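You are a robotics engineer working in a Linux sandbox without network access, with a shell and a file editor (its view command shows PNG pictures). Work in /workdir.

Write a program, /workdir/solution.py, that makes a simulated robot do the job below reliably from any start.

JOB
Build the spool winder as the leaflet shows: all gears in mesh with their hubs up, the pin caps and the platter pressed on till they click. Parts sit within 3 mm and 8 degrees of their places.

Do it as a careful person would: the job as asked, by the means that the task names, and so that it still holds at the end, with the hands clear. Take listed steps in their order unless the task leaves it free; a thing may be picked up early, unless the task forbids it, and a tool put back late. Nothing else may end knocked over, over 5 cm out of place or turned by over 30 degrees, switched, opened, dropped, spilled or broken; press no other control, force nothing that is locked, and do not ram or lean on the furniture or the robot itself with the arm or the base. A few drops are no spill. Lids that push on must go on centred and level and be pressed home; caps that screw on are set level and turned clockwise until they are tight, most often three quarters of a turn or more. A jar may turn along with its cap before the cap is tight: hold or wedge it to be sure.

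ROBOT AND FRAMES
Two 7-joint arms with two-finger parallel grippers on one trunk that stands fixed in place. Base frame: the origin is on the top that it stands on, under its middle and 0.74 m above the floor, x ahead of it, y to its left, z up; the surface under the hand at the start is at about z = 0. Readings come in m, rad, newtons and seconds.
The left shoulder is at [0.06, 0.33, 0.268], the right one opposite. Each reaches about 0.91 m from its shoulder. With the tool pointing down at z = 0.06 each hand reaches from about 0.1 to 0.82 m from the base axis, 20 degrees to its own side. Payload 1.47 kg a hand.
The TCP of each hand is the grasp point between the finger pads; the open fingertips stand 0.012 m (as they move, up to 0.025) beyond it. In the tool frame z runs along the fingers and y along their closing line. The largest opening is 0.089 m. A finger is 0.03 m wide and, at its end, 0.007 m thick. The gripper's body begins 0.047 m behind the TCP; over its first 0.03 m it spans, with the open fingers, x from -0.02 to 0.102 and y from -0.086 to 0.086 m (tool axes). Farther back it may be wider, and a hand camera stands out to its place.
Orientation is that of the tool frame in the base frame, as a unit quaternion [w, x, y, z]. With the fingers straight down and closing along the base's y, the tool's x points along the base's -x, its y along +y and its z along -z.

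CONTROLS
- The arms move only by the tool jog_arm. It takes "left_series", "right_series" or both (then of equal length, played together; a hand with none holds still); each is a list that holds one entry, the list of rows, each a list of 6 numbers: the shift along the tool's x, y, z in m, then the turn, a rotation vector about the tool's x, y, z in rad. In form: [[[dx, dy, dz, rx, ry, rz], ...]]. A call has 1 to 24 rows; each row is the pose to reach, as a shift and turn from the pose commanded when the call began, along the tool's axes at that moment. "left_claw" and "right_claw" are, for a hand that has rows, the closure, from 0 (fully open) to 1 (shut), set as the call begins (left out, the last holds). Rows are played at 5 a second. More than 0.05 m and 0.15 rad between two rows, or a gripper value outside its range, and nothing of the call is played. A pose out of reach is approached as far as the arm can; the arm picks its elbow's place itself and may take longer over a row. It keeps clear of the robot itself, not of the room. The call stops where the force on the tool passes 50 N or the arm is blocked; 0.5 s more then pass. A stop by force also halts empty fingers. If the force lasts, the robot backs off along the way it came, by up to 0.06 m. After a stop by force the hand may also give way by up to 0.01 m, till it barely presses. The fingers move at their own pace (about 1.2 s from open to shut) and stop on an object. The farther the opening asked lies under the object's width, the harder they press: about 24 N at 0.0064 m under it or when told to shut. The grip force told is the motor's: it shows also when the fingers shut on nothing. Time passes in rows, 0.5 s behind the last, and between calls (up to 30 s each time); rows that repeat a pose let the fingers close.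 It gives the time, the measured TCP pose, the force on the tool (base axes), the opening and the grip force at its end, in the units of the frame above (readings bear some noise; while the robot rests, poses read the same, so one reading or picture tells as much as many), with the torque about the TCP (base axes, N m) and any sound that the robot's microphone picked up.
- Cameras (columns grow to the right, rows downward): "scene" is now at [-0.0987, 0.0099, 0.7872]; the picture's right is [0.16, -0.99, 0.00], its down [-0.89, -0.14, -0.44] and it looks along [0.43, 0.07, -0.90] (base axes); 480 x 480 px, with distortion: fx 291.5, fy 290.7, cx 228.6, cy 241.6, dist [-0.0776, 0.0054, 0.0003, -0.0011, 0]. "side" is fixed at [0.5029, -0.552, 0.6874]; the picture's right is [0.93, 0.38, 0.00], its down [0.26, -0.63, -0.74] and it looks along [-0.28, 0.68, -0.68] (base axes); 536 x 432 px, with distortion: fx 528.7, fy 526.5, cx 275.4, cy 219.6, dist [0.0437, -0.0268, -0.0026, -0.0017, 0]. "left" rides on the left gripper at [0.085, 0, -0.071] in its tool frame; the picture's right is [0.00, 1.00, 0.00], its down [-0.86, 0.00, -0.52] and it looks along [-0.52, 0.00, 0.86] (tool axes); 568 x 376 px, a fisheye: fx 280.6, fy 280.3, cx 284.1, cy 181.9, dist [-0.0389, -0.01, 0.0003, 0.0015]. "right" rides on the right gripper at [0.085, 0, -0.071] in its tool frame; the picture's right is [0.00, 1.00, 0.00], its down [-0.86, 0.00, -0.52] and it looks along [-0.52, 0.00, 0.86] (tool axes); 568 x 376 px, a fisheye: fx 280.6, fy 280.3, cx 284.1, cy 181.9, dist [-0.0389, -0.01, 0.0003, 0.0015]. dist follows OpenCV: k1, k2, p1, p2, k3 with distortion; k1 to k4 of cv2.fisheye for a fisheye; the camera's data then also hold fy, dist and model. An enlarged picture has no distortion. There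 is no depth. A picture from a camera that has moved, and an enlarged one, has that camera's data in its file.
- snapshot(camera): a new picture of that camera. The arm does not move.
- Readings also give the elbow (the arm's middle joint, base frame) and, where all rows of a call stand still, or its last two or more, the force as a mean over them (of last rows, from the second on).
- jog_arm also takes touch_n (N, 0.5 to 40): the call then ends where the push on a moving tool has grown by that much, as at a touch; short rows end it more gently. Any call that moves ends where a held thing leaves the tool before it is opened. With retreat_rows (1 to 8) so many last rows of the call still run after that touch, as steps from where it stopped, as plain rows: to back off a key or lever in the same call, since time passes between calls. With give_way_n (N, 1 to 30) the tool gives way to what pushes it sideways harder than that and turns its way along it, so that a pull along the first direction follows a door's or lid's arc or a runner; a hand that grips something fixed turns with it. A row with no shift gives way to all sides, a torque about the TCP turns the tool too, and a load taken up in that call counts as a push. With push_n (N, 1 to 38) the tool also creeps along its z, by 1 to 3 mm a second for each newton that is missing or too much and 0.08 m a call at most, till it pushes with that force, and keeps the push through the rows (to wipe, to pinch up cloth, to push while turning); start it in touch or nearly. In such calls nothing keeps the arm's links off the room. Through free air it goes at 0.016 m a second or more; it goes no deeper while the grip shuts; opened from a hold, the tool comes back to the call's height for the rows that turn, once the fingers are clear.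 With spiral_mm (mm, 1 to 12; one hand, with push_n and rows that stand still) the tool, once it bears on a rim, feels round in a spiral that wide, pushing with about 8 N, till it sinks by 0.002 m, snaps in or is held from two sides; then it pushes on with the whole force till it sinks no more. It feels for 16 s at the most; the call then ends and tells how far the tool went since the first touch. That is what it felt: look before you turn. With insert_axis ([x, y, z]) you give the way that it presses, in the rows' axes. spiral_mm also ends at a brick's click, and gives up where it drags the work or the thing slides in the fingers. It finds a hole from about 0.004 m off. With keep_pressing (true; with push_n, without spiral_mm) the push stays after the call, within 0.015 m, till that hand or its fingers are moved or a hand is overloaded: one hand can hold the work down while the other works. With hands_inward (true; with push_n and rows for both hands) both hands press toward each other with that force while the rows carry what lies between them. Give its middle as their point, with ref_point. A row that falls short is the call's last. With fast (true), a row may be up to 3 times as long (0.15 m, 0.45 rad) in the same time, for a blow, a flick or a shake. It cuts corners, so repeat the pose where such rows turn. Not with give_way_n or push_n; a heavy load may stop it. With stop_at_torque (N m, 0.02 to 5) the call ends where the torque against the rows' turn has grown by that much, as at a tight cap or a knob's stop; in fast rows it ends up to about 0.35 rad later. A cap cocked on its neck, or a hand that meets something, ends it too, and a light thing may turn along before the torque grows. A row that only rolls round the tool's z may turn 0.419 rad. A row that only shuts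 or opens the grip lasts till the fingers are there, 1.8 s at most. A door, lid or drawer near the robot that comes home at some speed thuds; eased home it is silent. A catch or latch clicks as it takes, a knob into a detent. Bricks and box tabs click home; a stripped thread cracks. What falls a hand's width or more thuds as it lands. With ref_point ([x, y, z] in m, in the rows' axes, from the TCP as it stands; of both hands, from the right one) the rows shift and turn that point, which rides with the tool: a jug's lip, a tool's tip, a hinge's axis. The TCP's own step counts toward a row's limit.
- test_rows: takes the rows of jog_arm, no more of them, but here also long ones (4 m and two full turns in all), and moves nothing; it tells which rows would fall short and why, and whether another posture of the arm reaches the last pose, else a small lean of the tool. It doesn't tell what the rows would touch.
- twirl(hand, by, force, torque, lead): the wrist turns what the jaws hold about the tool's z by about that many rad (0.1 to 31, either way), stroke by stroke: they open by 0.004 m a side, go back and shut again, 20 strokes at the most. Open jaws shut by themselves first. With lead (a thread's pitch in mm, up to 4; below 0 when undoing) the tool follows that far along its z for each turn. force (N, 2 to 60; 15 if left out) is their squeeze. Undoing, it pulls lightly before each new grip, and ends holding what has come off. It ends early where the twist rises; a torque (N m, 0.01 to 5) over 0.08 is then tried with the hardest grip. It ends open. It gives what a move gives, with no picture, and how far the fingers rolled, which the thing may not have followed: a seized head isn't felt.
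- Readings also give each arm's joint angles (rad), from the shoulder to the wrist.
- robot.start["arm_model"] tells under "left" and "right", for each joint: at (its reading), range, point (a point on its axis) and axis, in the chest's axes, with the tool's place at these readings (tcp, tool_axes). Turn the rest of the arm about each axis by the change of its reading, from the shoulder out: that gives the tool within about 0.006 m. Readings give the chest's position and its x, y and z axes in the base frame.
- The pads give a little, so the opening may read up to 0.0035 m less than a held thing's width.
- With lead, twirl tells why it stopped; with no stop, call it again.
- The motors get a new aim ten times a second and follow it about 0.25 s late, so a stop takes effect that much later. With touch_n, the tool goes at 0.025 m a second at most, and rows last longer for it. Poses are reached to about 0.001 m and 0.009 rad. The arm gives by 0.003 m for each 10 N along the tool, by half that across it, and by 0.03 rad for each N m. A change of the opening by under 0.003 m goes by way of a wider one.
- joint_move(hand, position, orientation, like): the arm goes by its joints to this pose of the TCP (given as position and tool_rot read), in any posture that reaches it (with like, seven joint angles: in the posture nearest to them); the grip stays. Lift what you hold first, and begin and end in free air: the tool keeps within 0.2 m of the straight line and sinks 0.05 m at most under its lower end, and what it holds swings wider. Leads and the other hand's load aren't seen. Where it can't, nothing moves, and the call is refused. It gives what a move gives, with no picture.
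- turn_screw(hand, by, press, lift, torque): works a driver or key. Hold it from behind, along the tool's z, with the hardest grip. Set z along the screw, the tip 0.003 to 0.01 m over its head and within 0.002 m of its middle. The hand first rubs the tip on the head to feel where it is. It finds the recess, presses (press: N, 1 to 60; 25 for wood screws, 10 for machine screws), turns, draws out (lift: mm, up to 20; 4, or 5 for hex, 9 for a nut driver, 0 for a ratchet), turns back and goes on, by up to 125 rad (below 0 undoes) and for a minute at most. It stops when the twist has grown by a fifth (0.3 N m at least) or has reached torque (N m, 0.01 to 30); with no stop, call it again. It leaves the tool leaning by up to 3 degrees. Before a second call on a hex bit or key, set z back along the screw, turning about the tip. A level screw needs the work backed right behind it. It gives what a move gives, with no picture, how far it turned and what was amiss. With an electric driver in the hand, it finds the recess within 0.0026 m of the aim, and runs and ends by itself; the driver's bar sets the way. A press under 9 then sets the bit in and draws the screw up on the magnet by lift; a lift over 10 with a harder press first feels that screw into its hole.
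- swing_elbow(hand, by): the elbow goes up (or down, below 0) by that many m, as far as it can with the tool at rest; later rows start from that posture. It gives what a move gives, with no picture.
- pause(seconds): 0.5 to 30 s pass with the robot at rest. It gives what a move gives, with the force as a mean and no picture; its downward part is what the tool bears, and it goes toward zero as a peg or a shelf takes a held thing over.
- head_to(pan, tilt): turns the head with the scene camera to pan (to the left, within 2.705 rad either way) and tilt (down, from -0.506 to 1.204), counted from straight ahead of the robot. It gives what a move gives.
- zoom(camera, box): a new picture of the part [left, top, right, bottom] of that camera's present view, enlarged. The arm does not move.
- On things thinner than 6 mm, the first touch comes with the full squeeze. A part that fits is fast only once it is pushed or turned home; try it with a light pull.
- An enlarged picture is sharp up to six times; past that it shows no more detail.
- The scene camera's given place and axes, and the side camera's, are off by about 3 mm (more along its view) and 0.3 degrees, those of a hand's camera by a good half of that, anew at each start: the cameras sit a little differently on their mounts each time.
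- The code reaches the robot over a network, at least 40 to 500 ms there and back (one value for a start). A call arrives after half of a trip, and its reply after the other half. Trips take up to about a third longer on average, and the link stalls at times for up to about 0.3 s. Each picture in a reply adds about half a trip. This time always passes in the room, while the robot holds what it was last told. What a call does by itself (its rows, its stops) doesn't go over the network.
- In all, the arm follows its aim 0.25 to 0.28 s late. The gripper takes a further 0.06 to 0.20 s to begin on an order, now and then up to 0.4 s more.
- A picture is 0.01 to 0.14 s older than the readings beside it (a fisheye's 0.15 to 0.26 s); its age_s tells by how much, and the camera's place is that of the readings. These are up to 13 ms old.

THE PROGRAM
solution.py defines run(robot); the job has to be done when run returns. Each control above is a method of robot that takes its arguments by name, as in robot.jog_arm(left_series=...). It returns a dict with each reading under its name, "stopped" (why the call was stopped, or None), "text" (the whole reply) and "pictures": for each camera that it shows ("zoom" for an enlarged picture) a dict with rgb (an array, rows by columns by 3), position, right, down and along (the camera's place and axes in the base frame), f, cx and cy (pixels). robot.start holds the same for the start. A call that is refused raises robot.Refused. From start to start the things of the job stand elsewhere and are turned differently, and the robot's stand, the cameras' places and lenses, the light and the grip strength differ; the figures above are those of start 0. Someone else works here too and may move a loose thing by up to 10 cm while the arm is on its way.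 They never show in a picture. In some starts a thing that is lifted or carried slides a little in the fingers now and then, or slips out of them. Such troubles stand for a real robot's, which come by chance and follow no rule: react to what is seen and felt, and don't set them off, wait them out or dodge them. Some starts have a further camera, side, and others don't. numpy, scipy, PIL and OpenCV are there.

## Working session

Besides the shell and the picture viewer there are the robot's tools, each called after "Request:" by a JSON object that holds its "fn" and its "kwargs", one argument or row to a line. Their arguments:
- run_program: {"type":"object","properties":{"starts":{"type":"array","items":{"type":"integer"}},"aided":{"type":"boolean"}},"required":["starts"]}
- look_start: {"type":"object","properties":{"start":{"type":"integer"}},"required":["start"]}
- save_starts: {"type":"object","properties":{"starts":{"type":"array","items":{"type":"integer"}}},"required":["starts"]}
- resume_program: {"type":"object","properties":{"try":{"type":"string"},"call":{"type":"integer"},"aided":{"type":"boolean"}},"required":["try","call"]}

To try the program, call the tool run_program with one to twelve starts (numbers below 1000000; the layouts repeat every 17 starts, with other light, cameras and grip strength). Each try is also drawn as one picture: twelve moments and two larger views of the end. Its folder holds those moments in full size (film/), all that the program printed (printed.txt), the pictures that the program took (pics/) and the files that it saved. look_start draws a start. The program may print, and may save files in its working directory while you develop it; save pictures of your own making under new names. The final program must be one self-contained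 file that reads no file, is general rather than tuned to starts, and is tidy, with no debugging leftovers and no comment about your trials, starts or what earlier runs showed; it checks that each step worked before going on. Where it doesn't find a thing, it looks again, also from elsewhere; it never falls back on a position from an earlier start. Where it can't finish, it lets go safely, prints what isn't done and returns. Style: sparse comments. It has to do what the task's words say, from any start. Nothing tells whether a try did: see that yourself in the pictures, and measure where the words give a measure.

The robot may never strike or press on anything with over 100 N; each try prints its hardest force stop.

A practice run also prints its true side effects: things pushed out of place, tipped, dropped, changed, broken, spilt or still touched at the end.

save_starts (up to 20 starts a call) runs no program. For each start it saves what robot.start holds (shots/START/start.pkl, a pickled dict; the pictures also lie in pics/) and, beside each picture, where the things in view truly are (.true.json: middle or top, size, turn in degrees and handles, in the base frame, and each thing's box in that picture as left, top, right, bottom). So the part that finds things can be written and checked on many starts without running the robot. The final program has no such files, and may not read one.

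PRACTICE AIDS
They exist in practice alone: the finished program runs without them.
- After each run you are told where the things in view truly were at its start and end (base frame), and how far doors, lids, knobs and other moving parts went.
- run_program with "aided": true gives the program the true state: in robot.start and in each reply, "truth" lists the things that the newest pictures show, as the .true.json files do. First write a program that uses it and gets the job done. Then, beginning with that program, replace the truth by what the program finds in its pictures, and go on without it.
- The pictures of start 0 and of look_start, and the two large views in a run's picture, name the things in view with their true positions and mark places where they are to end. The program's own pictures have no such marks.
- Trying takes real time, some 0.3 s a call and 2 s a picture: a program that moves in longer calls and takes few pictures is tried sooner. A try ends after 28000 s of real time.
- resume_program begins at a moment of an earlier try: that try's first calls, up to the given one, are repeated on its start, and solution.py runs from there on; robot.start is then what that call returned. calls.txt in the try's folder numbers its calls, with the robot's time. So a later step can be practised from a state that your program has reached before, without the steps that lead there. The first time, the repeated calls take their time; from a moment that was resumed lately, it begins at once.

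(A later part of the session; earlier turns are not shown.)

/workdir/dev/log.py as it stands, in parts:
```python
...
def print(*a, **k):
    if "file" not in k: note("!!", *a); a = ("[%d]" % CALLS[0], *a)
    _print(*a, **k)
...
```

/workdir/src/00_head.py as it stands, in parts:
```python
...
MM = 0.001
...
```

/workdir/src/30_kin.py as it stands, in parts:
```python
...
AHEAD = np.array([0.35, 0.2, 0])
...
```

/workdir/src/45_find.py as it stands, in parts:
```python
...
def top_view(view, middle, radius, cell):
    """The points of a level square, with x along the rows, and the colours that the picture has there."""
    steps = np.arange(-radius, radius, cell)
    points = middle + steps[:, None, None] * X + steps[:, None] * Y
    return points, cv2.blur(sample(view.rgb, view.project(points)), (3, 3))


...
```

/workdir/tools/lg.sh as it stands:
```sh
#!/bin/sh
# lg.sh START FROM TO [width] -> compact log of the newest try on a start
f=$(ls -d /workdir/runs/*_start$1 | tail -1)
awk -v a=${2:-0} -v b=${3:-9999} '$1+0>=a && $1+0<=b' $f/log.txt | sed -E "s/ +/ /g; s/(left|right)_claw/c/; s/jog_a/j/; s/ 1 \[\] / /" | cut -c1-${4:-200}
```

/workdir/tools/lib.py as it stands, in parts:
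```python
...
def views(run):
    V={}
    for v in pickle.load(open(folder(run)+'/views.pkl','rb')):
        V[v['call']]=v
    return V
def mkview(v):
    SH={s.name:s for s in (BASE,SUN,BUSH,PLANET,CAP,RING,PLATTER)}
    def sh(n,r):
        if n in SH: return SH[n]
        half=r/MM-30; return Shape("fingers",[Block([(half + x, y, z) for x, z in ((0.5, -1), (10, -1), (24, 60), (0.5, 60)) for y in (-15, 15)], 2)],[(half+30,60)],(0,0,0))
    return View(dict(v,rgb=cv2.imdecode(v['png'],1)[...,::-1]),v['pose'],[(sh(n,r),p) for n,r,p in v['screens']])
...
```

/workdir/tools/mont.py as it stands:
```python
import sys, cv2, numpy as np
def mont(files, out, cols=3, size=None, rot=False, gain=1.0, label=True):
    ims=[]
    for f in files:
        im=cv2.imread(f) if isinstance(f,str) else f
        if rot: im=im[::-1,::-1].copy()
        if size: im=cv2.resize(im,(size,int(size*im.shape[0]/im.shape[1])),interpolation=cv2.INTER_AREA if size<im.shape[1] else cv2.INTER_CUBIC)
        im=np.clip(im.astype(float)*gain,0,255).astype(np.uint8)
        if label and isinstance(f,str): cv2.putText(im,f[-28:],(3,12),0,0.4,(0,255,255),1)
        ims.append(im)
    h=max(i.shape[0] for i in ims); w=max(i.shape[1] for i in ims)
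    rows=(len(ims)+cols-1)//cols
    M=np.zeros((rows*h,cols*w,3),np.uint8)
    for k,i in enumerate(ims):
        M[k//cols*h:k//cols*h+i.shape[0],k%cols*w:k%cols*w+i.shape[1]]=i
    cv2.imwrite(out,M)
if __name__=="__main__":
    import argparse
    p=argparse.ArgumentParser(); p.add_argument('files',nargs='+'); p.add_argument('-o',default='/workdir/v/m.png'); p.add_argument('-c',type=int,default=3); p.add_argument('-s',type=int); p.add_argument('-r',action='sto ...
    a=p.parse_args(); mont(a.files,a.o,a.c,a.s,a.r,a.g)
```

Request:
{"fn": "run_program", "kwargs": {
  "starts": [68,69,70,71,72,73,76,77,79,81,82,84],
  "aided": true
}}

```text
start 68: the program ran to its end; ended at 643 s after 420 calls; force stops 0; side effects: none; picture: runs/023_start68/film.png
truly, at the start (base frame, m): winder base middle [0.309, 0.028, 0.041], turned 131.0 degrees; sun gear middle [0.227, -0.131, 0.01], turned 107.0 degrees; bronze bush middle [0.146, -0.238, 0.01], turned -35.0 degrees; planet gear middle [0.451, 0.047, 0.01], turned -19.0 degrees; bronze bush middle [0.118, 0.001, 0.01], turned -107.0 degrees; planet gear middle [0.233, -0.227, 0.01], turned 93.0 degrees; bronze bush middle [0.227, 0.208, 0.01], turned 23.0 degrees; planet gear middle [0.365, -0.154, 0.01], turned -165.0 degrees; ring gear middle [0.133, 0.212, 0.017], turned 8.0 degrees; pin cap middle [0.129, -0.043, 0.006], turned -74.0 degrees; pin cap middle [0.181, -0.032, 0.006], turned 52.0 degrees; pin cap middle [0.412, 0.158, 0.006], turned 168.0 degrees; spool platter middle [0.365, 0.301, 0.024], turned -1.0 degrees; spool winder leaflet middle [0.592, 0.111, 0.133], turned -90.0 degrees; radio module middle [0.353, -0.332, 0.019], turned -96.0 degrees
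truly, at the end (base frame, m): winder base middle [0.308, 0.028, 0.041], turned 131.0 degrees; sun gear middle [0.304, 0.024, 0.064], turned 179.0 degrees; bronze bush middle [0.298, 0.053, 0.064], turned 33.0 degrees; planet gear middle [0.333, 0.016, 0.064], turned 76.0 degrees; bronze bush middle [0.282, 0.005, 0.064], turned -66.0 degrees; planet gear middle [0.298, 0.053, 0.064], turned -78.0 degrees; bronze bush middle [0.333, 0.015, 0.064], turned -6.0 degrees; planet gear middle [0.282, 0.004, 0.064], turned 161.0 degrees; ring gear middle [0.305, 0.025, 0.071], turned -12.0 degrees; pin cap middle [0.299, 0.054, 0.08], turned -93.0 degrees; pin cap middle [0.282, 0.005, 0.08], turned 32.0 degrees; pin cap middle [0.333, 0.015, 0.08], turned 90.0 degrees; spool platter middle [0.305, 0.025, 0.106], turned -109.0 degrees; spool winder leaflet middle [0.592, 0.111, 0.133], turned -90.0 degrees; radio module middle [0.353, -0.332, 0.019], turned -96.0 degrees; relay middle [0.353, -0.389, 0.012], turned -83.0 degrees
[107] bush: the left arm declines the way
[115] bush: the left arm declines the way
[122] bush: the left arm declines the way
[145] bush: the right arm declines the way
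[290] planet gear: the planet gear did not go on
[420] calls 420 time 642.3 cpu 95 MB 187

start 69: the program ran to its end; ended at 556 s after 361 calls; force stops 0; side effects: none; picture: runs/023_start69/film.png
truly, at the start (base frame, m): winder base middle [0.377, 0.386, 0.041], turned 5.0 degrees; sun gear middle [0.414, 0.105, 0.01], turned 70.0 degrees; bronze bush middle [0.392, 0.181, 0.01], turned 150.0 degrees; planet gear middle [0.112, 0.121, 0.01], turned -112.0 degrees; bronze bush middle [0.21, 0.323, 0.01], turned 104.0 degrees; planet gear middle [0.494, 0.34, 0.01], turned 22.0 degrees; bronze bush middle [0.211, 0.354, 0.01], turned 127.0 degrees; planet gear middle [0.456, 0.233, 0.01], turned 5.0 degrees; ring gear middle [0.165, 0.486, 0.017], turned -38.0 degrees; pin cap middle [0.173, 0.213, 0.006], turned -63.0 degrees; pin cap middle [0.31, 0.147, 0.006], turned -5.0 degrees; pin cap middle [0.279, 0.096, 0.006], turned 142.0 degrees; spool platter middle [0.368, 0.588, 0.024], turned -61.0 degrees; radio module middle [0.403, -0.082, 0.019], turned -96.0 degrees; relay middle [0.403, -0.139, 0.012], turned -83.0 degrees; blade fuse middle [0.403, -0.199, 0.014], turned -90.0 degrees
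truly, at the end (base frame, m): winder base middle [0.378, 0.386, 0.041], turned 5.0 degrees; sun gear middle [0.377, 0.391, 0.064], turned 80.0 degrees; bronze bush middle [0.374, 0.422, 0.064], turned 137.0 degrees; planet gear middle [0.353, 0.374, 0.064], turned -147.0 degrees; bronze bush middle [0.353, 0.374, 0.064], turned 143.0 degrees; planet gear middle [0.405, 0.379, 0.064], turned 153.0 degrees; bronze bush middle [0.405, 0.378, 0.064], turned 11.0 degrees; planet gear middle [0.375, 0.422, 0.064], turned 33.0 degrees; ring gear middle [0.378, 0.392, 0.071], turned -51.0 degrees; pin cap middle [0.352, 0.374, 0.08], turned -103.0 degrees; pin cap middle [0.404, 0.378, 0.08], turned -76.0 degrees; pin cap middle [0.375, 0.421, 0.08], turned -139.0 degrees; spool platter middle [0.378, 0.392, 0.106], turned -115.0 degrees; spool winder leaflet middle [0.637, 0.314, 0.133], turned -92.0 degrees
[126] bush: the bush is no longer where it was
[361] calls 361 time 555.2 cpu 90 MB 250

start 70: the program ran to its end; ended at 427 s after 321 calls; force stops 0; side effects: none; picture: runs/023_start70/film.png
truly, at the start (base frame, m): winder base middle [0.289, 0.177, 0.041], turned -178.0 degrees; sun gear middle [0.252, -0.09, 0.01], turned -147.0 degrees; bronze bush middle [0.216, -0.041, 0.01], turned -75.0 degrees; planet gear middle [0.405, -0.178, 0.01], turned -16.0 degrees; bronze bush middle [0.372, 0.037, 0.01], turned -81.0 degrees; planet gear middle [0.162, 0.177, 0.01], turned 7.0 degrees; bronze bush middle [0.588, -0.086, 0.01], turned -6.0 degrees; planet gear middle [0.431, 0.008, 0.01], turned 7.0 degrees; ring gear middle [0.219, 0.37, 0.017], turned 126.0 degrees; pin cap middle [0.419, 0.073, 0.006], turned 53.0 degrees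; pin cap middle [0.357, -0.083, 0.006], turned 104.0 degrees; pin cap middle [0.224, 0.063, 0.006], turned -67.0 degrees; spool platter middle [0.38, 0.367, 0.024], turned -169.0 degrees; radio module middle [0.403, -0.282, 0.019], turned -96.0 degrees; relay middle [0.403, -0.339, 0.012], turned -83.0 degrees; spool winder leaflet middle [0.636, 0.156, 0.133], turned -88.0 degrees
truly, at the end (base frame, m): winder base middle [0.29, 0.178, 0.041], turned -177.0 degrees; sun gear middle [0.29, 0.174, 0.064], turned -71.0 degrees; bronze bush middle [0.316, 0.19, 0.064], turned -157.0 degrees; planet gear middle [0.316, 0.19, 0.064], turned -32.0 degrees; bronze bush middle [0.292, 0.143, 0.064], turned -85.0 degrees; planet gear middle [0.264, 0.187, 0.064], turned -26.0 degrees; bronze bush middle [0.264, 0.187, 0.064], turned 20.0 degrees; planet gear middle [0.292, 0.144, 0.064], turned 152.0 degrees; ring gear middle [0.291, 0.173, 0.071], turned 177.0 degrees; pin cap middle [0.316, 0.189, 0.08], turned 113.0 degrees; pin cap middle [0.292, 0.143, 0.08], turned 61.0 degrees; pin cap middle [0.264, 0.187, 0.08], turned -3.0 degrees; spool platter middle [0.291, 0.173, 0.106], turned 63.0 degrees; spool winder leaflet middle [0.636, 0.156, 0.133], turned -88.0 degrees
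[91] bush: the bush slipped out of the fingers
[292] platter: the platter is no longer where it was
[321] calls 321 time 426.9 cpu 87 MB 218

start 71: the program ran to its end; ended at 540 s after 309 calls; force stops 0; side effects: none; picture: runs/023_start71/film.png
truly, at the start (base frame, m): winder base middle [0.145, -0.087, 0.041], turned 172.0 degrees; sun gear middle [0.575, -0.158, 0.01], turned -114.0 degrees; bronze bush middle [0.393, 0.054, 0.01], turned -136.0 degrees; planet gear middle [0.335, 0.203, 0.01], turned -61.0 degrees; bronze bush middle [0.235, 0.116, 0.01], turned 161.0 degrees; planet gear middle [0.395, -0.215, 0.01], turned -137.0 degrees; bronze bush middle [0.241, -0.265, 0.01], turned -67.0 degrees; planet gear middle [0.325, -0.019, 0.01], turned -161.0 degrees; ring gear middle [0.274, 0.345, 0.017], turned 145.0 degrees; pin cap middle [0.379, 0.091, 0.006], turned -35.0 degrees; pin cap middle [0.433, 0.065, 0.006], turned -35.0 degrees; pin cap middle [0.452, 0.006, 0.006], turned -146.0 degrees; spool platter middle [0.444, 0.322, 0.024], turned 162.0 degrees; spool winder leaflet middle [0.647, 0.106, 0.133], turned -88.0 degrees; radio module middle [0.403, -0.332, 0.019], turned -96.0 degrees; relay middle [0.403, -0.389, 0.012], turned -83.0 degrees
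truly, at the end (base frame, m): winder base middle [0.146, -0.087, 0.041], turned 172.0 degrees; sun gear middle [0.145, -0.092, 0.064], turned 8.0 degrees; bronze bush middle [0.141, -0.121, 0.064], turned 44.0 degrees; planet gear middle [0.122, -0.074, 0.064], turned -156.0 degrees; bronze bush middle [0.122, -0.073, 0.064], turned 48.0 degrees; planet gear middle [0.173, -0.081, 0.064], turned -40.0 degrees; bronze bush middle [0.173, -0.081, 0.064], turned 27.0 degrees; planet gear middle [0.142, -0.121, 0.064], turned -130.0 degrees; ring gear middle [0.145, -0.092, 0.071], turned 107.0 degrees; pin cap middle [0.121, -0.073, 0.08], turned -133.0 degrees; pin cap middle [0.141, -0.122, 0.08], turned -164.0 degrees; pin cap middle [0.173, -0.081, 0.08], turned -63.0 degrees; spool platter middle [0.145, -0.092, 0.106], turned 51.0 degrees; radio module middle [0.403, -0.332, 0.019], turned -96.0 degrees; control board middle [0.293, -0.414, 0.014], turned -88.0 degrees; relay middle [0.403, -0.389, 0.012], turned -83.0 degrees
[125] planet gear: the planet gear is no longer where it was
[309] calls 309 time 539.2 cpu 85 MB 202

start 72: the program ran to its end; ended at 535 s after 343 calls; force stops 0; side effects: none; picture: runs/023_start72/film.png
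truly, at the start (base frame, m): winder base middle [0.328, 0.158, 0.041], turned -81.0 degrees; sun gear middle [0.481, 0.237, 0.01], turned 153.0 degrees; bronze bush middle [0.175, 0.183, 0.01], turned -143.0 degrees; planet gear middle [0.206, -0.046, 0.01], turned 133.0 degrees; bronze bush middle [0.464, 0.015, 0.01], turned 126.0 degrees; planet gear middle [0.452, -0.175, 0.01], turned 75.0 degrees; bronze bush middle [0.484, 0.117, 0.01], turned -127.0 degrees; planet gear middle [0.328, 0.029, 0.01], turned -59.0 degrees; ring gear middle [0.195, 0.425, 0.017], turned -16.0 degrees; pin cap middle [0.233, 0.262, 0.006], turned 8.0 degrees; pin cap middle [0.481, 0.062, 0.006], turned 52.0 degrees; pin cap middle [0.445, 0.141, 0.006], turned 18.0 degrees; spool platter middle [0.423, 0.375, 0.024], turned 66.0 degrees; spool winder leaflet middle [0.642, 0.161, 0.133], turned -90.0 degrees; radio module middle [0.403, -0.282, 0.019], turned -96.0 degrees
truly, at the end (base frame, m): winder base middle [0.329, 0.159, 0.041], turned -81.0 degrees; sun gear middle [0.334, 0.16, 0.064], turned -160.0 degrees; bronze bush middle [0.315, 0.183, 0.064], turned 123.0 degrees; planet gear middle [0.316, 0.183, 0.064], turned -136.0 degrees; bronze bush middle [0.323, 0.132, 0.064], turned 136.0 degrees; planet gear middle [0.323, 0.132, 0.064], turned -139.0 degrees; bronze bush middle [0.364, 0.165, 0.064], turned 115.0 degrees; planet gear middle [0.364, 0.165, 0.064], turned 43.0 degrees; ring gear middle [0.334, 0.161, 0.071], turned -125.0 degrees; pin cap middle [0.315, 0.183, 0.08], turned 26.0 degrees; pin cap middle [0.323, 0.132, 0.08], turned 15.0 degrees; pin cap middle [0.363, 0.164, 0.08], turned 27.0 degrees; spool platter middle [0.334, 0.161,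 0.106], turned -21.0 degrees; spool winder leaflet middle [0.642, 0.161, 0.133], turned -90.0 degrees
[41] sun gear: the sun gear slipped out of the fingers
[277] ring gear: the left arm declines the way
[343] calls 343 time 534.4 cpu 88 MB 303

start 73: the program ran to its end; ended at 388 s after 263 calls; force stops 0; side effects: none; picture: runs/023_start73/film.png
truly, at the start (base frame, m): winder base middle [0.394, 0.329, 0.041], turned -82.0 degrees; sun gear middle [0.387, 0.135, 0.01], turned 166.0 degrees; bronze bush middle [0.356, 0.074, 0.01], turned 100.0 degrees; planet gear middle [0.268, 0.318, 0.01], turned 76.0 degrees; bronze bush middle [0.233, 0.148, 0.01], turned 69.0 degrees; planet gear middle [0.181, 0.171, 0.01], turned -77.0 degrees; bronze bush middle [0.32, 0.107, 0.01], turned 53.0 degrees; planet gear middle [0.452, 0.039, 0.01], turned 40.0 degrees; ring gear middle [0.084, 0.493, 0.017], turned 129.0 degrees; pin cap middle [0.168, 0.263, 0.006], turned -96.0 degrees; pin cap middle [0.083, 0.176, 0.006], turned 58.0 degrees; pin cap middle [0.285, 0.151, 0.006], turned -71.0 degrees; spool platter middle [0.36, 0.529, 0.024], turned 164.0 degrees; spool winder leaflet middle [0.592, 0.311, 0.133], turned -90.0 degrees; radio module middle [0.353, -0.132, 0.019], turned -96.0 degrees; relay middle [0.353, -0.189, 0.012], turned -83.0 degrees
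truly, at the end (base frame, m): winder base middle [0.394, 0.329, 0.041], turned -82.0 degrees; sun gear middle [0.399, 0.329, 0.064], turned -123.0 degrees; bronze bush middle [0.429, 0.334, 0.064], turned 140.0 degrees; planet gear middle [0.38, 0.354, 0.064], turned 2.0 degrees; bronze bush middle [0.38, 0.353, 0.064], turned -174.0 degrees; planet gear middle [0.43, 0.334, 0.064], turned -54.0 degrees; bronze bush middle [0.388, 0.301, 0.064], turned -32.0 degrees; planet gear middle [0.389, 0.301, 0.064], turned 40.0 degrees; ring gear middle [0.084, 0.493, 0.017], turned 129.0 degrees; pin cap middle [0.168, 0.263, 0.006], turned -96.0 degrees; pin cap middle [0.429, 0.334, 0.08], turned 22.0 degrees; pin cap middle [0.388, 0.302, 0.08], turned -92.0 degrees; spool platter middle [0.36, 0.529, 0.024], turned 164.0 degrees; spool winder leaflet middle [0.592, 0.311, 0.133], turned -90.0 degrees
[263] pin cap: no hand can get at the place
[263] pin cap: no hand can get at the place
[263] pin cap: no hand can get at the place
[263] pin cap: no hand can get at the place
[263] pin cap: no hand can get at the place
[263] pin cap: no hand can get at the place
[263] pin cap: no hand can get at the place
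[263] pin cap: no hand can get at the place
[263] not done: 1 x pin cap
[263] not done: 1 x ring gear
[263] not done: 1 x platter
[263] calls 263 time 387.4 cpu 65 MB 286

start 76: the program ran to its end; ended at 665 s after 442 calls; force stops 0; side effects: none; picture: runs/023_start76/film.png
truly, at the start (base frame, m): winder base middle [0.226, 0.372, 0.041], turned -150.0 degrees; sun gear middle [0.064, 0.144, 0.01], turned 164.0 degrees; bronze bush middle [0.405, 0.082, 0.01], turned 6.0 degrees; planet gear middle [0.365, 0.197, 0.01], turned -80.0 degrees; bronze bush middle [0.358, 0.291, 0.01], turned -25.0 degrees; planet gear middle [0.442, 0.267, 0.01], turned 167.0 degrees; bronze bush middle [0.515, 0.357, 0.01], turned -53.0 degrees; planet gear middle [0.175, 0.083, 0.01], turned 138.0 degrees; ring gear middle [0.232, 0.582, 0.017], turned 21.0 degrees; pin cap middle [0.264, 0.203, 0.006], turned -28.0 degrees; pin cap middle [0.475, 0.175, 0.006], turned 9.0 degrees; pin cap middle [0.428, 0.157, 0.006], turned 126.0 degrees; spool platter middle [0.435, 0.505, 0.024], turned 107.0 degrees; radio module middle [0.403, -0.082, 0.019], turned -96.0 degrees; relay middle [0.403, -0.139, 0.012], turned -83.0 degrees; blade fuse middle [0.403, -0.199, 0.014], turned -90.0 degrees
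truly, at the end (base frame, m): winder base middle [0.226, 0.372, 0.041], turned -150.0 degrees; sun gear middle [0.228, 0.368, 0.064], turned -134.0 degrees; bronze bush middle [0.243, 0.342, 0.064], turned -159.0 degrees; planet gear middle [0.243, 0.341, 0.064], turned 152.0 degrees; bronze bush middle [0.198, 0.367, 0.064], turned -131.0 degrees; planet gear middle [0.243, 0.393, 0.064], turned -1.0 degrees; bronze bush middle [0.244, 0.393, 0.064], turned -98.0 degrees; planet gear middle [0.198, 0.367, 0.064], turned -119.0 degrees; ring gear middle [0.229, 0.367, 0.071], turned 5.0 degrees; pin cap middle [0.198, 0.367, 0.08], turned -57.0 degrees; pin cap middle [0.243, 0.394, 0.08], turned 39.0 degrees; pin cap middle [0.244, 0.342, 0.08], turned -173.0 degrees; spool platter middle [0.229, 0.367, 0.106], turned -30.0 degrees; spool winder leaflet middle [0.65, 0.381, 0.133], turned -90.0 degrees
[385] ring gear: the left arm declines the way
[442] calls 442 time 664.5 cpu 82 MB 222

start 77: the program ran to its end; ended at 643 s after 723 calls; force stops 0; side effects: sw cap is still touched; picture: runs/023_start77/film.png
truly, at the start (base frame, m): winder base middle [0.351, 0.144, 0.041], turned -100.0 degrees; sun gear middle [0.329, 0.286, 0.01], turned 77.0 degrees; bronze bush middle [0.504, 0.136, 0.01], turned 106.0 degrees; planet gear middle [0.347, -0.103, 0.01], turned -34.0 degrees; bronze bush middle [0.311, 0.006, 0.01], turned 67.0 degrees; planet gear middle [0.143, 0.201, 0.01], turned 45.0 degrees; bronze bush middle [0.428, -0.105, 0.01], turned 71.0 degrees; planet gear middle [0.27, -0.135, 0.01], turned 18.0 degrees; ring gear middle [0.21, 0.382, 0.017], turned -68.0 degrees; pin cap middle [0.232, 0.043, 0.006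], turned 99.0 degrees; pin cap middle [0.255, -0.043, 0.006], turned -173.0 degrees; pin cap middle [0.169, 0.116, 0.006], turned 84.0 degrees; spool platter middle [0.384, 0.41, 0.024], turned 149.0 degrees; spool winder leaflet middle [0.646, 0.161, 0.133], turned -91.0 degrees; radio module middle [0.403, -0.282, 0.019], turned -96.0 degrees; relay middle [0.403, -0.339, 0.012], turned -83.0 degrees
truly, at the end (base frame, m): winder base middle [0.352, 0.144, 0.041], turned -100.0 degrees; sun gear middle [0.356, 0.143, 0.064], turned 104.0 degrees; bronze bush middle [0.386, 0.138, 0.064], turned 25.0 degrees; planet gear middle [0.337, 0.12, 0.064], turned 41.0 degrees; bronze bush middle [0.337, 0.12, 0.064], turned -2.0 degrees; planet gear middle [0.345, 0.172, 0.064], turned 160.0 degrees; bronze bush middle [0.346, 0.172, 0.064], turned 146.0 degrees; planet gear middle [0.387, 0.138, 0.064], turned 72.0 degrees; ring gear middle [0.21, 0.382, 0.017], turned -68.0 degrees; pin cap middle [0.386, 0.139, 0.08], turned 14.0 degrees; pin cap middle [0.337, 0.12, 0.08], turned 117.0 degrees; pin cap middle [0.307, -0.091, 0.203], turned -68.0 degrees; spool platter middle [0.384, 0.41, 0.024], turned 149.0 degrees; radio module middle [0.403, -0.282, 0.019], turned -96.0 degrees; relay middle [0.403, -0.339, 0.012], turned -83.0 degrees; control board middle [0.293, -0.364, 0.014], turned -88.0 degrees
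[227] pin cap: the pin cap slipped out of the fingers
[313] pin cap: no pin cap was found
[394] pin cap: no pin cap was found
[474] pin cap: no pin cap was found
[557] pin cap: no pin cap was found
[635] pin cap: no pin cap was found
[704] pin cap: the pin cap is no longer where it was
[723] pin cap: the pin cap is no longer where it was
[723] not done: 1 x pin cap
[723] not done: 1 x ring gear
[723] not done: 1 x platter
[723] calls 723 time 643.3 cpu 136 MB 224

start 79: the program ran to its end; ended at 440 s after 297 calls; force stops 0; side effects: none; picture: runs/023_start79/film.png
truly, at the start (base frame, m): winder base middle [0.314, 0.172, 0.041], turned 89.0 degrees; sun gear middle [0.171, 0.241, 0.01], turned -162.0 degrees; bronze bush middle [0.316, 0.031, 0.01], turned -164.0 degrees; planet gear middle [0.451, 0.185, 0.01], turned -77.0 degrees; bronze bush middle [0.408, 0.128, 0.01], turned -88.0 degrees; planet gear middle [0.452, 0.027, 0.01], turned -140.0 degrees; bronze bush middle [0.112, 0.059, 0.01], turned 177.0 degrees; planet gear middle [0.342, -0.147, 0.01], turned 72.0 degrees; ring gear middle [0.243, 0.399, 0.017], turned 9.0 degrees; pin cap middle [0.409, -0.145, 0.006], turned -97.0 degrees; pin cap middle [0.506, 0.189, 0.006], turned 163.0 degrees; pin cap middle [0.461, 0.136, 0.006], turned -49.0 degrees; spool platter middle [0.402, 0.396, 0.024], turned 96.0 degrees; spool winder leaflet middle [0.641, 0.196, 0.133], turned -93.0 degrees; radio module middle [0.403, -0.282, 0.019], turned -96.0 degrees; relay middle [0.403, -0.339, 0.012], turned -83.0 degrees
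truly, at the end (base frame, m): winder base middle [0.314, 0.172, 0.041], turned 89.0 degrees; sun gear middle [0.31, 0.172, 0.064], turned 133.0 degrees; bronze bush middle [0.324, 0.146, 0.064], turned 14.0 degrees; planet gear middle [0.325, 0.197, 0.064], turned 58.0 degrees; bronze bush middle [0.28, 0.172, 0.064], turned -88.0 degrees; planet gear middle [0.324, 0.146, 0.064], turned -89.0 degrees; bronze bush middle [0.324, 0.198, 0.064], turned -171.0 degrees; planet gear middle [0.28, 0.172, 0.064], turned 2.0 degrees; ring gear middle [0.31, 0.171, 0.071], turned -5.0 degrees; pin cap middle [0.324, 0.146, 0.08], turned -6.0 degrees; pin cap middle [0.325, 0.198, 0.08], turned 42.0 degrees; pin cap middle [0.279, 0.172, 0.08], turned 15.0 degrees; spool platter middle [0.31, 0.171, 0.106], turned 89.0 degrees; spool winder leaflet middle [0.641, 0.196, 0.133], turned -93.0 degrees
[157] planet gear: the planet gear is no longer where it was
[297] calls 297 time 439.9 cpu 84 MB 238

start 81: the program ran to its end; ended at 102 s after 100 calls; force stops 0; side effects: none; picture: runs/023_start81/film.png
truly, at the start (base frame, m): winder base middle [0.286, 0.236, 0.041], turned 46.0 degrees; sun gear middle [0.423, 0.312, 0.01], turned -93.0 degrees; bronze bush middle [0.402, 0.06, 0.01], turned -41.0 degrees; planet gear middle [0.265, -0.03, 0.01], turned -169.0 degrees; bronze bush middle [0.319, 0.109, 0.01], turned 1.0 degrees; planet gear middle [0.033, 0.13, 0.01], turned 143.0 degrees; bronze bush middle [0.512, 0.019, 0.01], turned 3.0 degrees; planet gear middle [0.37, 0.373, 0.01], turned -99.0 degrees; ring gear middle [0.176, 0.449, 0.017], turned 122.0 degrees; pin cap middle [0.363, 0.083, 0.006], turned 126.0 degrees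; pin cap middle [0.474, 0.446, 0.006], turned -87.0 degrees; pin cap middle [0.478, 0.187, 0.006], turned -72.0 degrees; spool platter middle [0.374, 0.516, 0.024], turned 9.0 degrees; radio module middle [0.403, -0.182, 0.019], turned -96.0 degrees; relay middle [0.403, -0.239, 0.012], turned -83.0 degrees; spool winder leaflet middle [0.632, 0.296, 0.133], turned -90.0 degrees
truly, at the end (base frame, m): winder base middle [0.254, 0.159, 0.041], turned 43.0 degrees; sun gear middle [0.251, 0.163, 0.064], turned -122.0 degrees; bronze bush middle [0.28, 0.169, 0.064], turned -164.0 degrees; planet gear middle [0.265, -0.03, 0.01], turned -169.0 degrees; bronze bush middle [0.319, 0.109, 0.01], turned 1.0 degrees; planet gear middle [0.033, 0.13, 0.01], turned 143.0 degrees; bronze bush middle [0.242, 0.133, 0.064], turned -14.0 degrees; planet gear middle [0.37, 0.373, 0.01], turned -99.0 degrees; ring gear middle [0.176, 0.449, 0.017], turned 122.0 degrees; pin cap middle [0.363, 0.083, 0.006], turned 126.0 degrees; pin cap middle [0.474, 0.446, 0.006], turned -87.0 degrees; pin cap middle [0.478, 0.187, 0.006], turned -72.0 degrees; spool platter middle [0.374, 0.516, 0.024], turned 9.0 degrees; spool winder leaflet middle [0.632, 0.296, 0.133], turned -90.0 degrees; radio module middle [0.403, -0.182, 0.019], turned -96.0 degrees
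[45] sun gear: the base is no longer where it was
[100] bush: no hand can get at the place
[100] bush: no hand can get at the place
[100] bush: no hand can get at the place
[100] bush: no hand can get at the place
[100] bush: no hand can get at the place
[100] bush: no hand can get at the place
[100] bush: no hand can get at the place
[100] bush: no hand can get at the place
[100] not done: 1 x bush
[100] not done: 3 x planet gear
[100] not done: 3 x pin cap
[100] not done: 1 x ring gear
[100] not done: 1 x platter
[100] calls 100 time 102.0 cpu 26 MB 280

start 82: the program ran to its end; ended at 400 s after 601 calls; force stops 0; side effects: sw sun on the floor; picture: runs/023_start82/film.png
truly, at the start (base frame, m): winder base middle [0.388, 0.145, 0.041], turned 33.0 degrees; sun gear middle [0.098, 0.008, 0.01], turned 115.0 degrees; bronze bush middle [0.253, -0.098, 0.01], turned -126.0 degrees; planet gear middle [0.251, 0.089, 0.01], turned -56.0 degrees; bronze bush middle [0.302, -0.002, 0.01], turned -158.0 degrees; planet gear middle [0.158, 0.081, 0.01], turned 140.0 degrees; bronze bush middle [0.216, -0.094, 0.01], turned -22.0 degrees; planet gear middle [0.193, -0.016, 0.01], turned -136.0 degrees; ring gear middle [0.188, 0.223, 0.017], turned 50.0 degrees; pin cap middle [0.392, -0.077, 0.006], turned -10.0 degrees; pin cap middle [0.444, -0.034, 0.006], turned 7.0 degrees; pin cap middle [0.29, -0.099, 0.006], turned -1.0 degrees; spool platter middle [0.388, 0.423, 0.024], turned 44.0 degrees; spool winder leaflet middle [0.652, 0.173, 0.133], turned -90.0 degrees; radio module middle [0.403, -0.282, 0.019], turned -96.0 degrees; relay middle [0.403, -0.339, 0.012], turned -83.0 degrees
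truly, at the end (base frame, m): winder base middle [0.388, 0.145, 0.041], turned 33.0 degrees; sun gear middle [-0.18, -0.122, -0.73], turned 6.0 degrees; bronze bush middle [0.253, -0.098, 0.01], turned -126.0 degrees; planet gear middle [0.251, 0.089, 0.01], turned -56.0 degrees; bronze bush middle [0.302, -0.002, 0.01], turned -158.0 degrees; planet gear middle [0.158, 0.081, 0.01], turned 140.0 degrees; bronze bush middle [0.216, -0.094, 0.01], turned -22.0 degrees; planet gear middle [0.193, -0.016, 0.01], turned -136.0 degrees; ring gear middle [0.188, 0.223, 0.017], turned 50.0 degrees; pin cap middle [0.392, -0.077, 0.006], turned -10.0 degrees; pin cap middle [0.444, -0.034, 0.006], turned 7.0 degrees; pin cap middle [0.29, -0.099, 0.006], turned -1.0 degrees; spool platter middle [0.388, 0.423, 0.024], turned 44.0 degrees; radio module middle [0.403, -0.282, 0.019], turned -96.0 degrees; control board middle [0.293, -0.364, 0.014], turned -88.0 degrees; relay middle [0.403, -0.339, 0.012], turned -83.0 degrees
[76] sun gear: the sun gear is no longer where it was
[160] sun gear: no sun gear was found
[233] sun gear: no sun gear was found
[305] sun gear: no sun gear was found
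[380] sun gear: no sun gear was found
[450] sun gear: no sun gear was found
[525] sun gear: no sun gear was found
[601] sun gear: no sun gear was found
[601] not done: 1 x sun gear
[601] not done: 3 x bush
[601] not done: 3 x planet gear
[601] not done: 3 x pin cap
[601] not done: 1 x ring gear
[601] not done: 1 x platter
[601] calls 601 time 399.6 cpu 47 MB 227

start 84: the program ran to its end; ended at 495 s after 317 calls; force stops 0; side effects: none; picture: runs/023_start84/film.png
truly, at the start (base frame, m): winder base middle [0.288, 0.14, 0.041], turned 18.0 degrees; sun gear middle [0.466, 0.079, 0.01], turned 102.0 degrees; bronze bush middle [0.422, 0.195, 0.01], turned -122.0 degrees; planet gear middle [0.475, 0.163, 0.01], turned -12.0 degrees; bronze bush middle [0.41, 0.144, 0.01], turned -54.0 degrees; planet gear middle [0.428, -0.18, 0.01], turned 21.0 degrees; bronze bush middle [0.224, -0.169, 0.01], turned 110.0 degrees; planet gear middle [0.127, -0.031, 0.01], turned 74.0 degrees; ring gear middle [0.196, 0.424, 0.017], turned 100.0 degrees; pin cap middle [0.354, 0.284, 0.006], turned -135.0 degrees; pin cap middle [0.333, -0.057, 0.006], turned 124.0 degrees; pin cap middle [0.422, -0.092, 0.006], turned -107.0 degrees; spool platter middle [0.386, 0.397, 0.024], turned -122.0 degrees; spool winder leaflet middle [0.634, 0.124, 0.133], turned -91.0 degrees; radio module middle [0.403, -0.282, 0.019], turned -96.0 degrees
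truly, at the end (base frame, m): winder base middle [0.286, 0.142, 0.041], turned 18.0 degrees; sun gear middle [0.285, 0.146, 0.064], turned 30.0 degrees; bronze bush middle [0.265, 0.124, 0.064], turned -73.0 degrees; planet gear middle [0.265, 0.124, 0.064], turned 80.0 degrees; bronze bush middle [0.313, 0.14, 0.064], turned -94.0 degrees; planet gear middle [0.313, 0.14, 0.064], turned -70.0 degrees; bronze bush middle [0.276, 0.175, 0.064], turned -68.0 degrees; planet gear middle [0.276, 0.174, 0.064], turned 173.0 degrees; ring gear middle [0.285, 0.145, 0.071], turned -6.0 degrees; pin cap middle [0.275, 0.175, 0.08], turned -94.0 degrees; pin cap middle [0.314, 0.14, 0.08], turned 83.0 degrees; pin cap middle [0.264, 0.124, 0.08], turned -119.0 degrees; spool platter middle [0.285, 0.145, 0.106], turned -162.0 degrees; spool winder leaflet middle [0.634, 0.124, 0.133], turned -91.0 degrees
[317] calls 317 time 494.8 cpu 88 MB 296
```

```bash
cd /workdir; tools/lg.sh 82 0 77 190 | grep -v "^ [0-9] \|fit" | head -60
```

```text
 51 8 == found [('plane', 254, 88, 0), ('pin c', 448, -35, 0), ('pin c', 395, -79, 0), ('bush', 305, -3, 0), ('plane', 196, -18, 0), ('plane', 161, 80, 0), ('bush', 219, -96, 0), ('platt', 3
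 51 8 ===== sun gear
 51 8 == approach right 4.2 (101.9 12.9 39.4 y15.0 t148.0) [0.27 0.13 0.8 2.18 0.32 1.27 0.67]
 52 25 joint l -> [368. -59.2 782.1] F [-1.0, -2.0, 0.2] w 0.089 0.1 q [ 0.9 -0.2 0. 1.2 0. 1. 0. ] 
 53 27 joint r -> [168.3 31.1 150.1] F [0.4, -0.1, 0.0] w 0.0889 0.2 q [0.3 0.1 0.8 2.2 0.3 1.3 0.7] 
 55 30 j r 8 [ -0.57 4.32 114.97] {'c': 0.69} -> [110.3 10.6 52.7] F [-0.3, -0.1, 0.1] w 0.0277 0.0 q [0.4 0.3 0.8 2.4 0.3 0.9 0.7] 
 57 32 j r 5 [-1.07 -0.33 16.67] {'touch_n': 5} -> [100.8 8.2 39.2] F [-0.3, -0.4, -0.2] w 0.0277 0.1 q [0.4 0.3 0.8 2.4 0.3 0.9 0.7] 
 58 33 j r 1 [0. 0. 0.] {'c': 1.0} -> [100.8 8.3 39.3] F [-0.3, -0.4, -0.6] w 0.0154 26.7 q [0.4 0.3 0.8 2.4 0.3 0.9 0.7] 
 58 33 grasp0 (16.1 -0.3 36.3 y24.5 t147.9) TRUE [98. 7. 10.] y115.0 t0 z0.0
 59 33 grasp (14.8 1.3 37.1 y21.6 t147.8) [94.23 5.1 9.5 ] TRUE [98. 7. 10.] y115.0 t0 z0.0
 60 36 j r 7 [ 0. 0. -130.61] -> [168.1 26.5 149.9] F [1.0, 0.0, 0.0] w 0.0154 26.9 q [0.3 0.1 0.8 2.2 0.3 1.3 0.7] 
 60 36 == approach right load 6.4 (-183.9 -128.7 39.3 y-131.5 t147.8) [ 1.86 -0.33 1.07 2.49 -0.24 1.09 -0.97]
 61 43 joint r -> [284.2 -13.6 395.4] F [0.0, 1.2, -0.2] w 0.0154 26.8 q [ 0.5 -0.4 0.4 2. 0. 1.4 -0.1] 
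 62 43 joint_move REFUSED it found no way there; nothing moved [ 0.99 -1.13 0.09 2.04 -0.23 1.32 -0.27]
 63 47 joint r -> [ 205.5 -169.8 367.4] F [-0.4, -0.3, -0.6] w 0.0154 26.9 q [ 0.9 -0.6 0.3 2.2 -0.3 1.9 -0.4] 
 64 48 joint r -> [ 192. -310.1 407. ] F [0.5, -0.2, 0.0] w 0.0154 27.0 q [ 1.3 -0.8 0.2 2.5 -0.7 2.3 -0.6] 
 65 48 joint_move REFUSED it found no way there; nothing moved [ 1.48 -1.61 0.85 1.41 -0.44 2.38 -0.59]
 66 50 joint r -> [ 129.4 -266.1 357.3] F [-1.1, 0.5, 0.5] w 0.0154 26.6 q [ 1.4 -1. 0.4 2.5 -0.4 2.2 -0.8] 
 67 51 joint r -> [ 114.6 -178. 350.4] F [-0.3, 0.3, -0.2] w 0.0154 26.8 q [ 1.6 -0.7 0.5 2.5 -0.6 2. -1. ] 
 68 53 joint r -> [-230.1 -180.9 149.6] F [0.2, -0.1, 0.5] w 0.0154 27.0 q [ 1.9 -0.3 1.1 2.5 -0.2 1.1 -1. ] 
 68 53 grasp0 (14.8 1.3 37.1 y21.6 t147.8) TRUE [-228. -179. 120.] y-31.0 t0 z0.11
 69 53 grasp (15.5 1.3 36.7 y21.3 t147.9) [-226.71 -175.2 119.76] TRUE [-228. -179. 120.] y-31.0 t0 z0.111
 70 56 j r 8 [ -8.78 0.32 118.4 ] -> [-183.6 -128.5 55.3] F [-0.3, 1.2, 0.9] w 0.0154 27.2 q [ 1.6 0. 1.2 2.6 -0.8 0.9 -0.6] 
 71 59 j r 12 [11.68 0.22 18.64] {'touch_n': 3} -> [-183.6 -127.8 33.1] F [0.8, 0.4, -0.4] w 0.0154 27.2 q [ 1.6 0.2 1.1 2.6 -1. 0.9 -0.5] 
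 72 60 j r 1 [0. 0. 0.] {'c': 0.77} -> [-183.7 -127.9 32. ] F [-0.6, 0.6, 0.4] w 0.0208 0.0 q [ 1.6 0.2 1.1 2.6 -1. 0.9 -0.5] {'heard': 'thud'}
 73 61 j r 5 [ 0. -0. -20.] -> [-190.7 -135.6 49.5] F [-0.4, 0.6, 0.4] w 0.0208 0.0 q [ 1.6 0.1 1.2 2.6 -0.8 0.9 -0.6] {'heard': 'thud'}
 74 63 j r 7 [ 0. -0. -120.67] -> [-233.7 -182.6 152.8] F [-0.6, 0.6, 0.1] w 0.0208 0.0 q [ 1.8 -0.3 1.1 2.5 -0.2 1.1 -1. ] 
 74 63 == approach right 2.2 (-180.0 -122.5 35.1 y-165.0 t180.0) [ 2.43 -0.46 0. 2.65 0. 0.95 -0.97]
 75 65 joint r -> [-179.5 -122.4 169.9] F [-0.5, 0.7, -0.8] w 0.0208 0.1 q [ 2.4 -0.5 0. 2.7 0. 0.9 -1. ] 
 76 65 !! sun gear: the sun gear is no longer where it was
 76 65 == survey for ['sun gear']
```

```bash
cd /workdir; for f in runs/0{19,22,23}*/log.txt; do echo $(echo $f | cut -c6-16) $(grep "== room" $f | sed 's/.*room//'); done | paste - - ; cd tools; python3 - <<'E'
from lib import *
ims=[]
for r in ('23s82','23s73'):
    V=views(r);v=V[min(V)];w=mkview(v)
    ims.append(cv2.resize(cv2.imdecode(v['png'],1),(496,496)))
    ims.append(top_view(w,AHEAD,.62,2.5*MM)[1][::-1,::-1,::-1].copy())
mont(ims,'/workdir/v/m.png',4,gain=1.2)
E
```

```text
019_start34 [ 177.5 477.5 -242.5 425. 485. ]	019_start35 [232.5 532.5 10. 680. 740. ]
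019_start36 [ 230. 532.5 -187.5 480. 542.5]	019_start37 [ 225. 522.5 -235. 427.5 487.5]
019_start41 [ 175. 475. -242.5 427.5 490. ]	019_start42 [222.5 520. 10. 672.5 732.5]
022_start51 [ 177.5 477.5 -242.5 427.5 487.5]	022_start55 [ 227.5 527.5 -185. 480. 540. ]
022_start56 [172.5 470. -42.5 620. 680. ]	022_start57 [ 225. 527.5 -187.5 482.5 542.5]
022_start58 [ 177.5 477.5 -242.5 425. 487.5]	022_start60 [-270. 522.5 -192.5 470. 530. ]
022_start61 [ 225. 522.5 -190. 475. 535. ]	022_start62 [-270. 525. -195. 472.5 532.5]
022_start63 [ 180. 482.5 -240. 427.5 487.5]	022_start64 [225. 522.5 -95. 570. 630. ]
022_start65 [ 225. 525. -190. 477.5 537.5]	022_start66 [ 220. 522.5 -192.5 477.5 537.5]
023_start68 [ 177.5 480. -240. 425. 487.5]	023_start69 [227.5 527.5 7.5 670. 730. ]
023_start70 [ 227.5 527.5 -190. 477.5 537.5]	023_start71 [ 225. 525. -237.5 432.5 492.5]
023_start72 [ 227.5 527.5 -187.5 480. 540. ]	023_start73 [180. 480. -40. 627.5 690. ]
023_start76 [225. 522.5 7.5 675. 735. ]	023_start77 [ 222.5 520. -187.5 475. 535. ]
023_start79 [ 227.5 530. -190. 482.5 545. ]	023_start81 [232.5 532.5 -95. 572.5 635. ]
023_start82 [-270. 530. -192.5 475. 535. ]	023_start84 [ 227.5 525. -190. 475. 532.5]
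```

View /workdir/v/m.png

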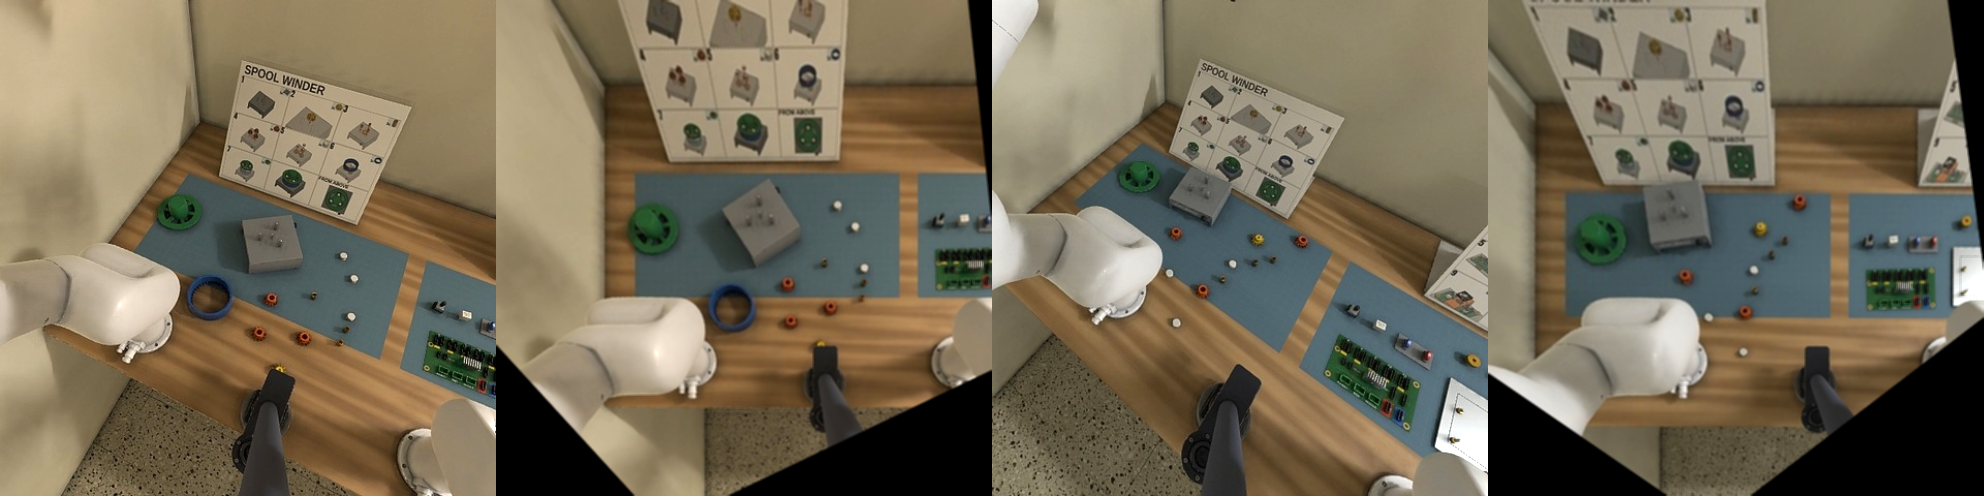

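```bash
cd /workdir; tools/lg.sh 77 224 227 330 | grep -v fit; echo; tools/lg.sh 70 89 91 330 | grep -v fit;  grep "== found" runs/023_start70/log.txt | sed -n 2p | cut -c1-400; echo;  tools/lg.sh 72 39 41 330 | grep -v fit; echo; tools/lg.sh 77 690 723 200 | grep -v " j \|joint" | cut -c1-200; cd tools; python3 - <<'E'
from lib import *
V=views('23s77')
S=set()
for c,v in V.items():
    if c>227:
        for t in v['truth']:
            if t['name']=='pin cap' and t['centre'][2]<.07:
                k=str(t)
                if k not in S: S.add(k);print(c,k)
E
```

```text
 224 316 j r 1 [0. 0. 0.] {'c': 1.0} -> [168.7 118.4 26.7] F [0.2, 0.7, 0.1] w 0.0181 27.5 q [ 1.3 0.3 0.1 2.3 -0. 0.5 0.6] 
 224 316 grasp0 (-0.5 -0.5 26.7 y45.1 t179.7) TRUE [168. 117. 6.] y84.0 t0 z0.0
 225 316 grasp (-0.4 -2.1 26.7 y45.1 t179.5) [166.88 119.44 6. ] TRUE [168. 117. 6.] y84.0 t0 z0.0
 226 318 j r 8 [ 0. 0. -142.95] -> [168. 117.6 168.2] F [-0.7, 0.0, 0.5] w 0.0181 27.5 q [ 1.2 0. 0.1 2.2 -0. 0.9 0.5] 
 226 318 == approach right load 5.8 (345.5 172.4 101.7 y-69.4 t179.5) [ 1.03 0.41 0.03 1.67 -0. 1.06 2.26]
 227 321 joint r -> [346.7 171.9 169.9] F [-0.9, -0.3, 0.5] w 0.0028 24.6 q [1. 0.4 0. 1.7 0. 1.1 2.3] 
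 227 321 !! pin cap: the pin cap slipped out of the fingers
 227 321 == survey for ['pin cap']

 89 104 j r 1 [0. 0. 0.] {'c': 1.0} -> [586.7 -98.2 39.2] F [-0.2, 0.1, 2.0] w 0.0114 28.5 q [-0.4 0.7 0.7 2. 0.3 0.5 1.5] 
 89 104 grasp0 (14.8 -0.5 37.0 y-90.1 t147.8) TRUE [587. -86. 10.] y-7.0 t3 z0.0
 90 104 grasp (13.1 1.7 38.1 y-90.3 t147.9) [584.88 -89.03 10. ] TRUE [587. -86. 10.] y-7.0 t3 z0.0
 91 107 j r 7 [ 0. 0. -131.53] -> [ 586.3 -161.8 144.9] F [0.3, -0.7, 0.4] w 0.0001 22.7 q [-0.6 0.4 0.8 2. 0.3 0.8 1.5] stopped in row 7 (right hand): the held thing left the tool; the commanded pose is now the measured one 
 91 107 !! bush: the bush slipped out of the fingers
 111   115 == found [('plane', 431, 11, 0), ('pin c', 419, 76, 0), ('pin c', 358, -81, 0), ('plane', 161, 178, 0), ('pin c', 224, 65, 0), ('platt', 378, 369, 0), ('ring ', 217, 371, 0), ('plane', 406, -176, 0), ('bush', 594, -115, 0)] (292.1 171.4 0.0 y92.7 t0.0) missing []

 39 34 grasp (-1.2 1.1 34.8 y-63.4 t179.4) [478.41 236.56 9.5 ] TRUE [480. 236. 10.] y153.0 t0 z0.0
 40 37 j l 7 [ 0. 0. -134.9] -> [479.2 236.3 169.2] F [0.5, -1.0, -0.5] w 0.0158 21.4 q [ 0.2 -0.1 0. 2.3 0. 0.9 -0.8] 
 40 37 == approach left load 5.2 (333.3 162.8 88.8 y80.4 t179.4) [-0.53 -0.44 -0.03 2.64 -0. 0.95 -1.96]
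 41 40 joint l -> [383.2 177.9 174.2] F [-0.1, -0.6, -0.1] w 0.0001 17.3 q [ 0.4 -0.3 0. 2.5 -0. 0.9 1. ] stopped (left hand): the held thing left the tool; the commanded pose is now the measured one {'heard': 'thud'}
 41 40 !! sun gear: the sun gear slipped out of the fingers
 41 40 == survey for ['sun gear']

 697 611 == approach right 1.2 (330.0 70.0 250.0 y180.0 t180.0) [ 0.98 0.02 0. 1.87 0. 1.25 -2.16]
 701 629 == found [('platt', 378, 409, 0), ('ring ', 205, 380, 0), ('pin c', 316, 232, 0)] (357.5 145.5 0.0 y170.4 t0.0) missing []
 701 629 ===== pin cap
 701 629 == approach right 15.0 (316.4 232.3 27.1 y90.0 t180.0) [ 0.5 0.77 0.94 1.42 -0.63 1.27 -0.08]
 704 634 fit pin cap (317.6 243.6 -0.0 y0.0 t0.0) q0.04
 704 634 !! pin cap: the pin cap is no longer where it was
 704 634 == survey for ['pin cap']
 720 634 == found [('platt', 378, 409, 0), ('ring ', 205, 380, 0), ('pin c', 306, -92, 0)] (357.5 145.5 0.0 y170.4 t0.0) missing []
 720 634 ===== pin cap
 720 634 == approach right 3.2 (306.1 -91.6 27.1 y-75.0 t180.0) [ 0.77 -0.36 -0. 2.57 0. 0.93 2.08]
 723 643 fit pin cap (304.0 -100.8 -0.0 y0.0 t0.0) q0.04
 723 643 !! pin cap: the pin cap is no longer where it was
 723 643 !! not done: 1 x pin cap
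 723 643 !! not done: 1 x ring gear
 723 643 !! not done: 1 x platter
 723 643 !! calls 723 time 643.3 cpu 136 MB 224
```

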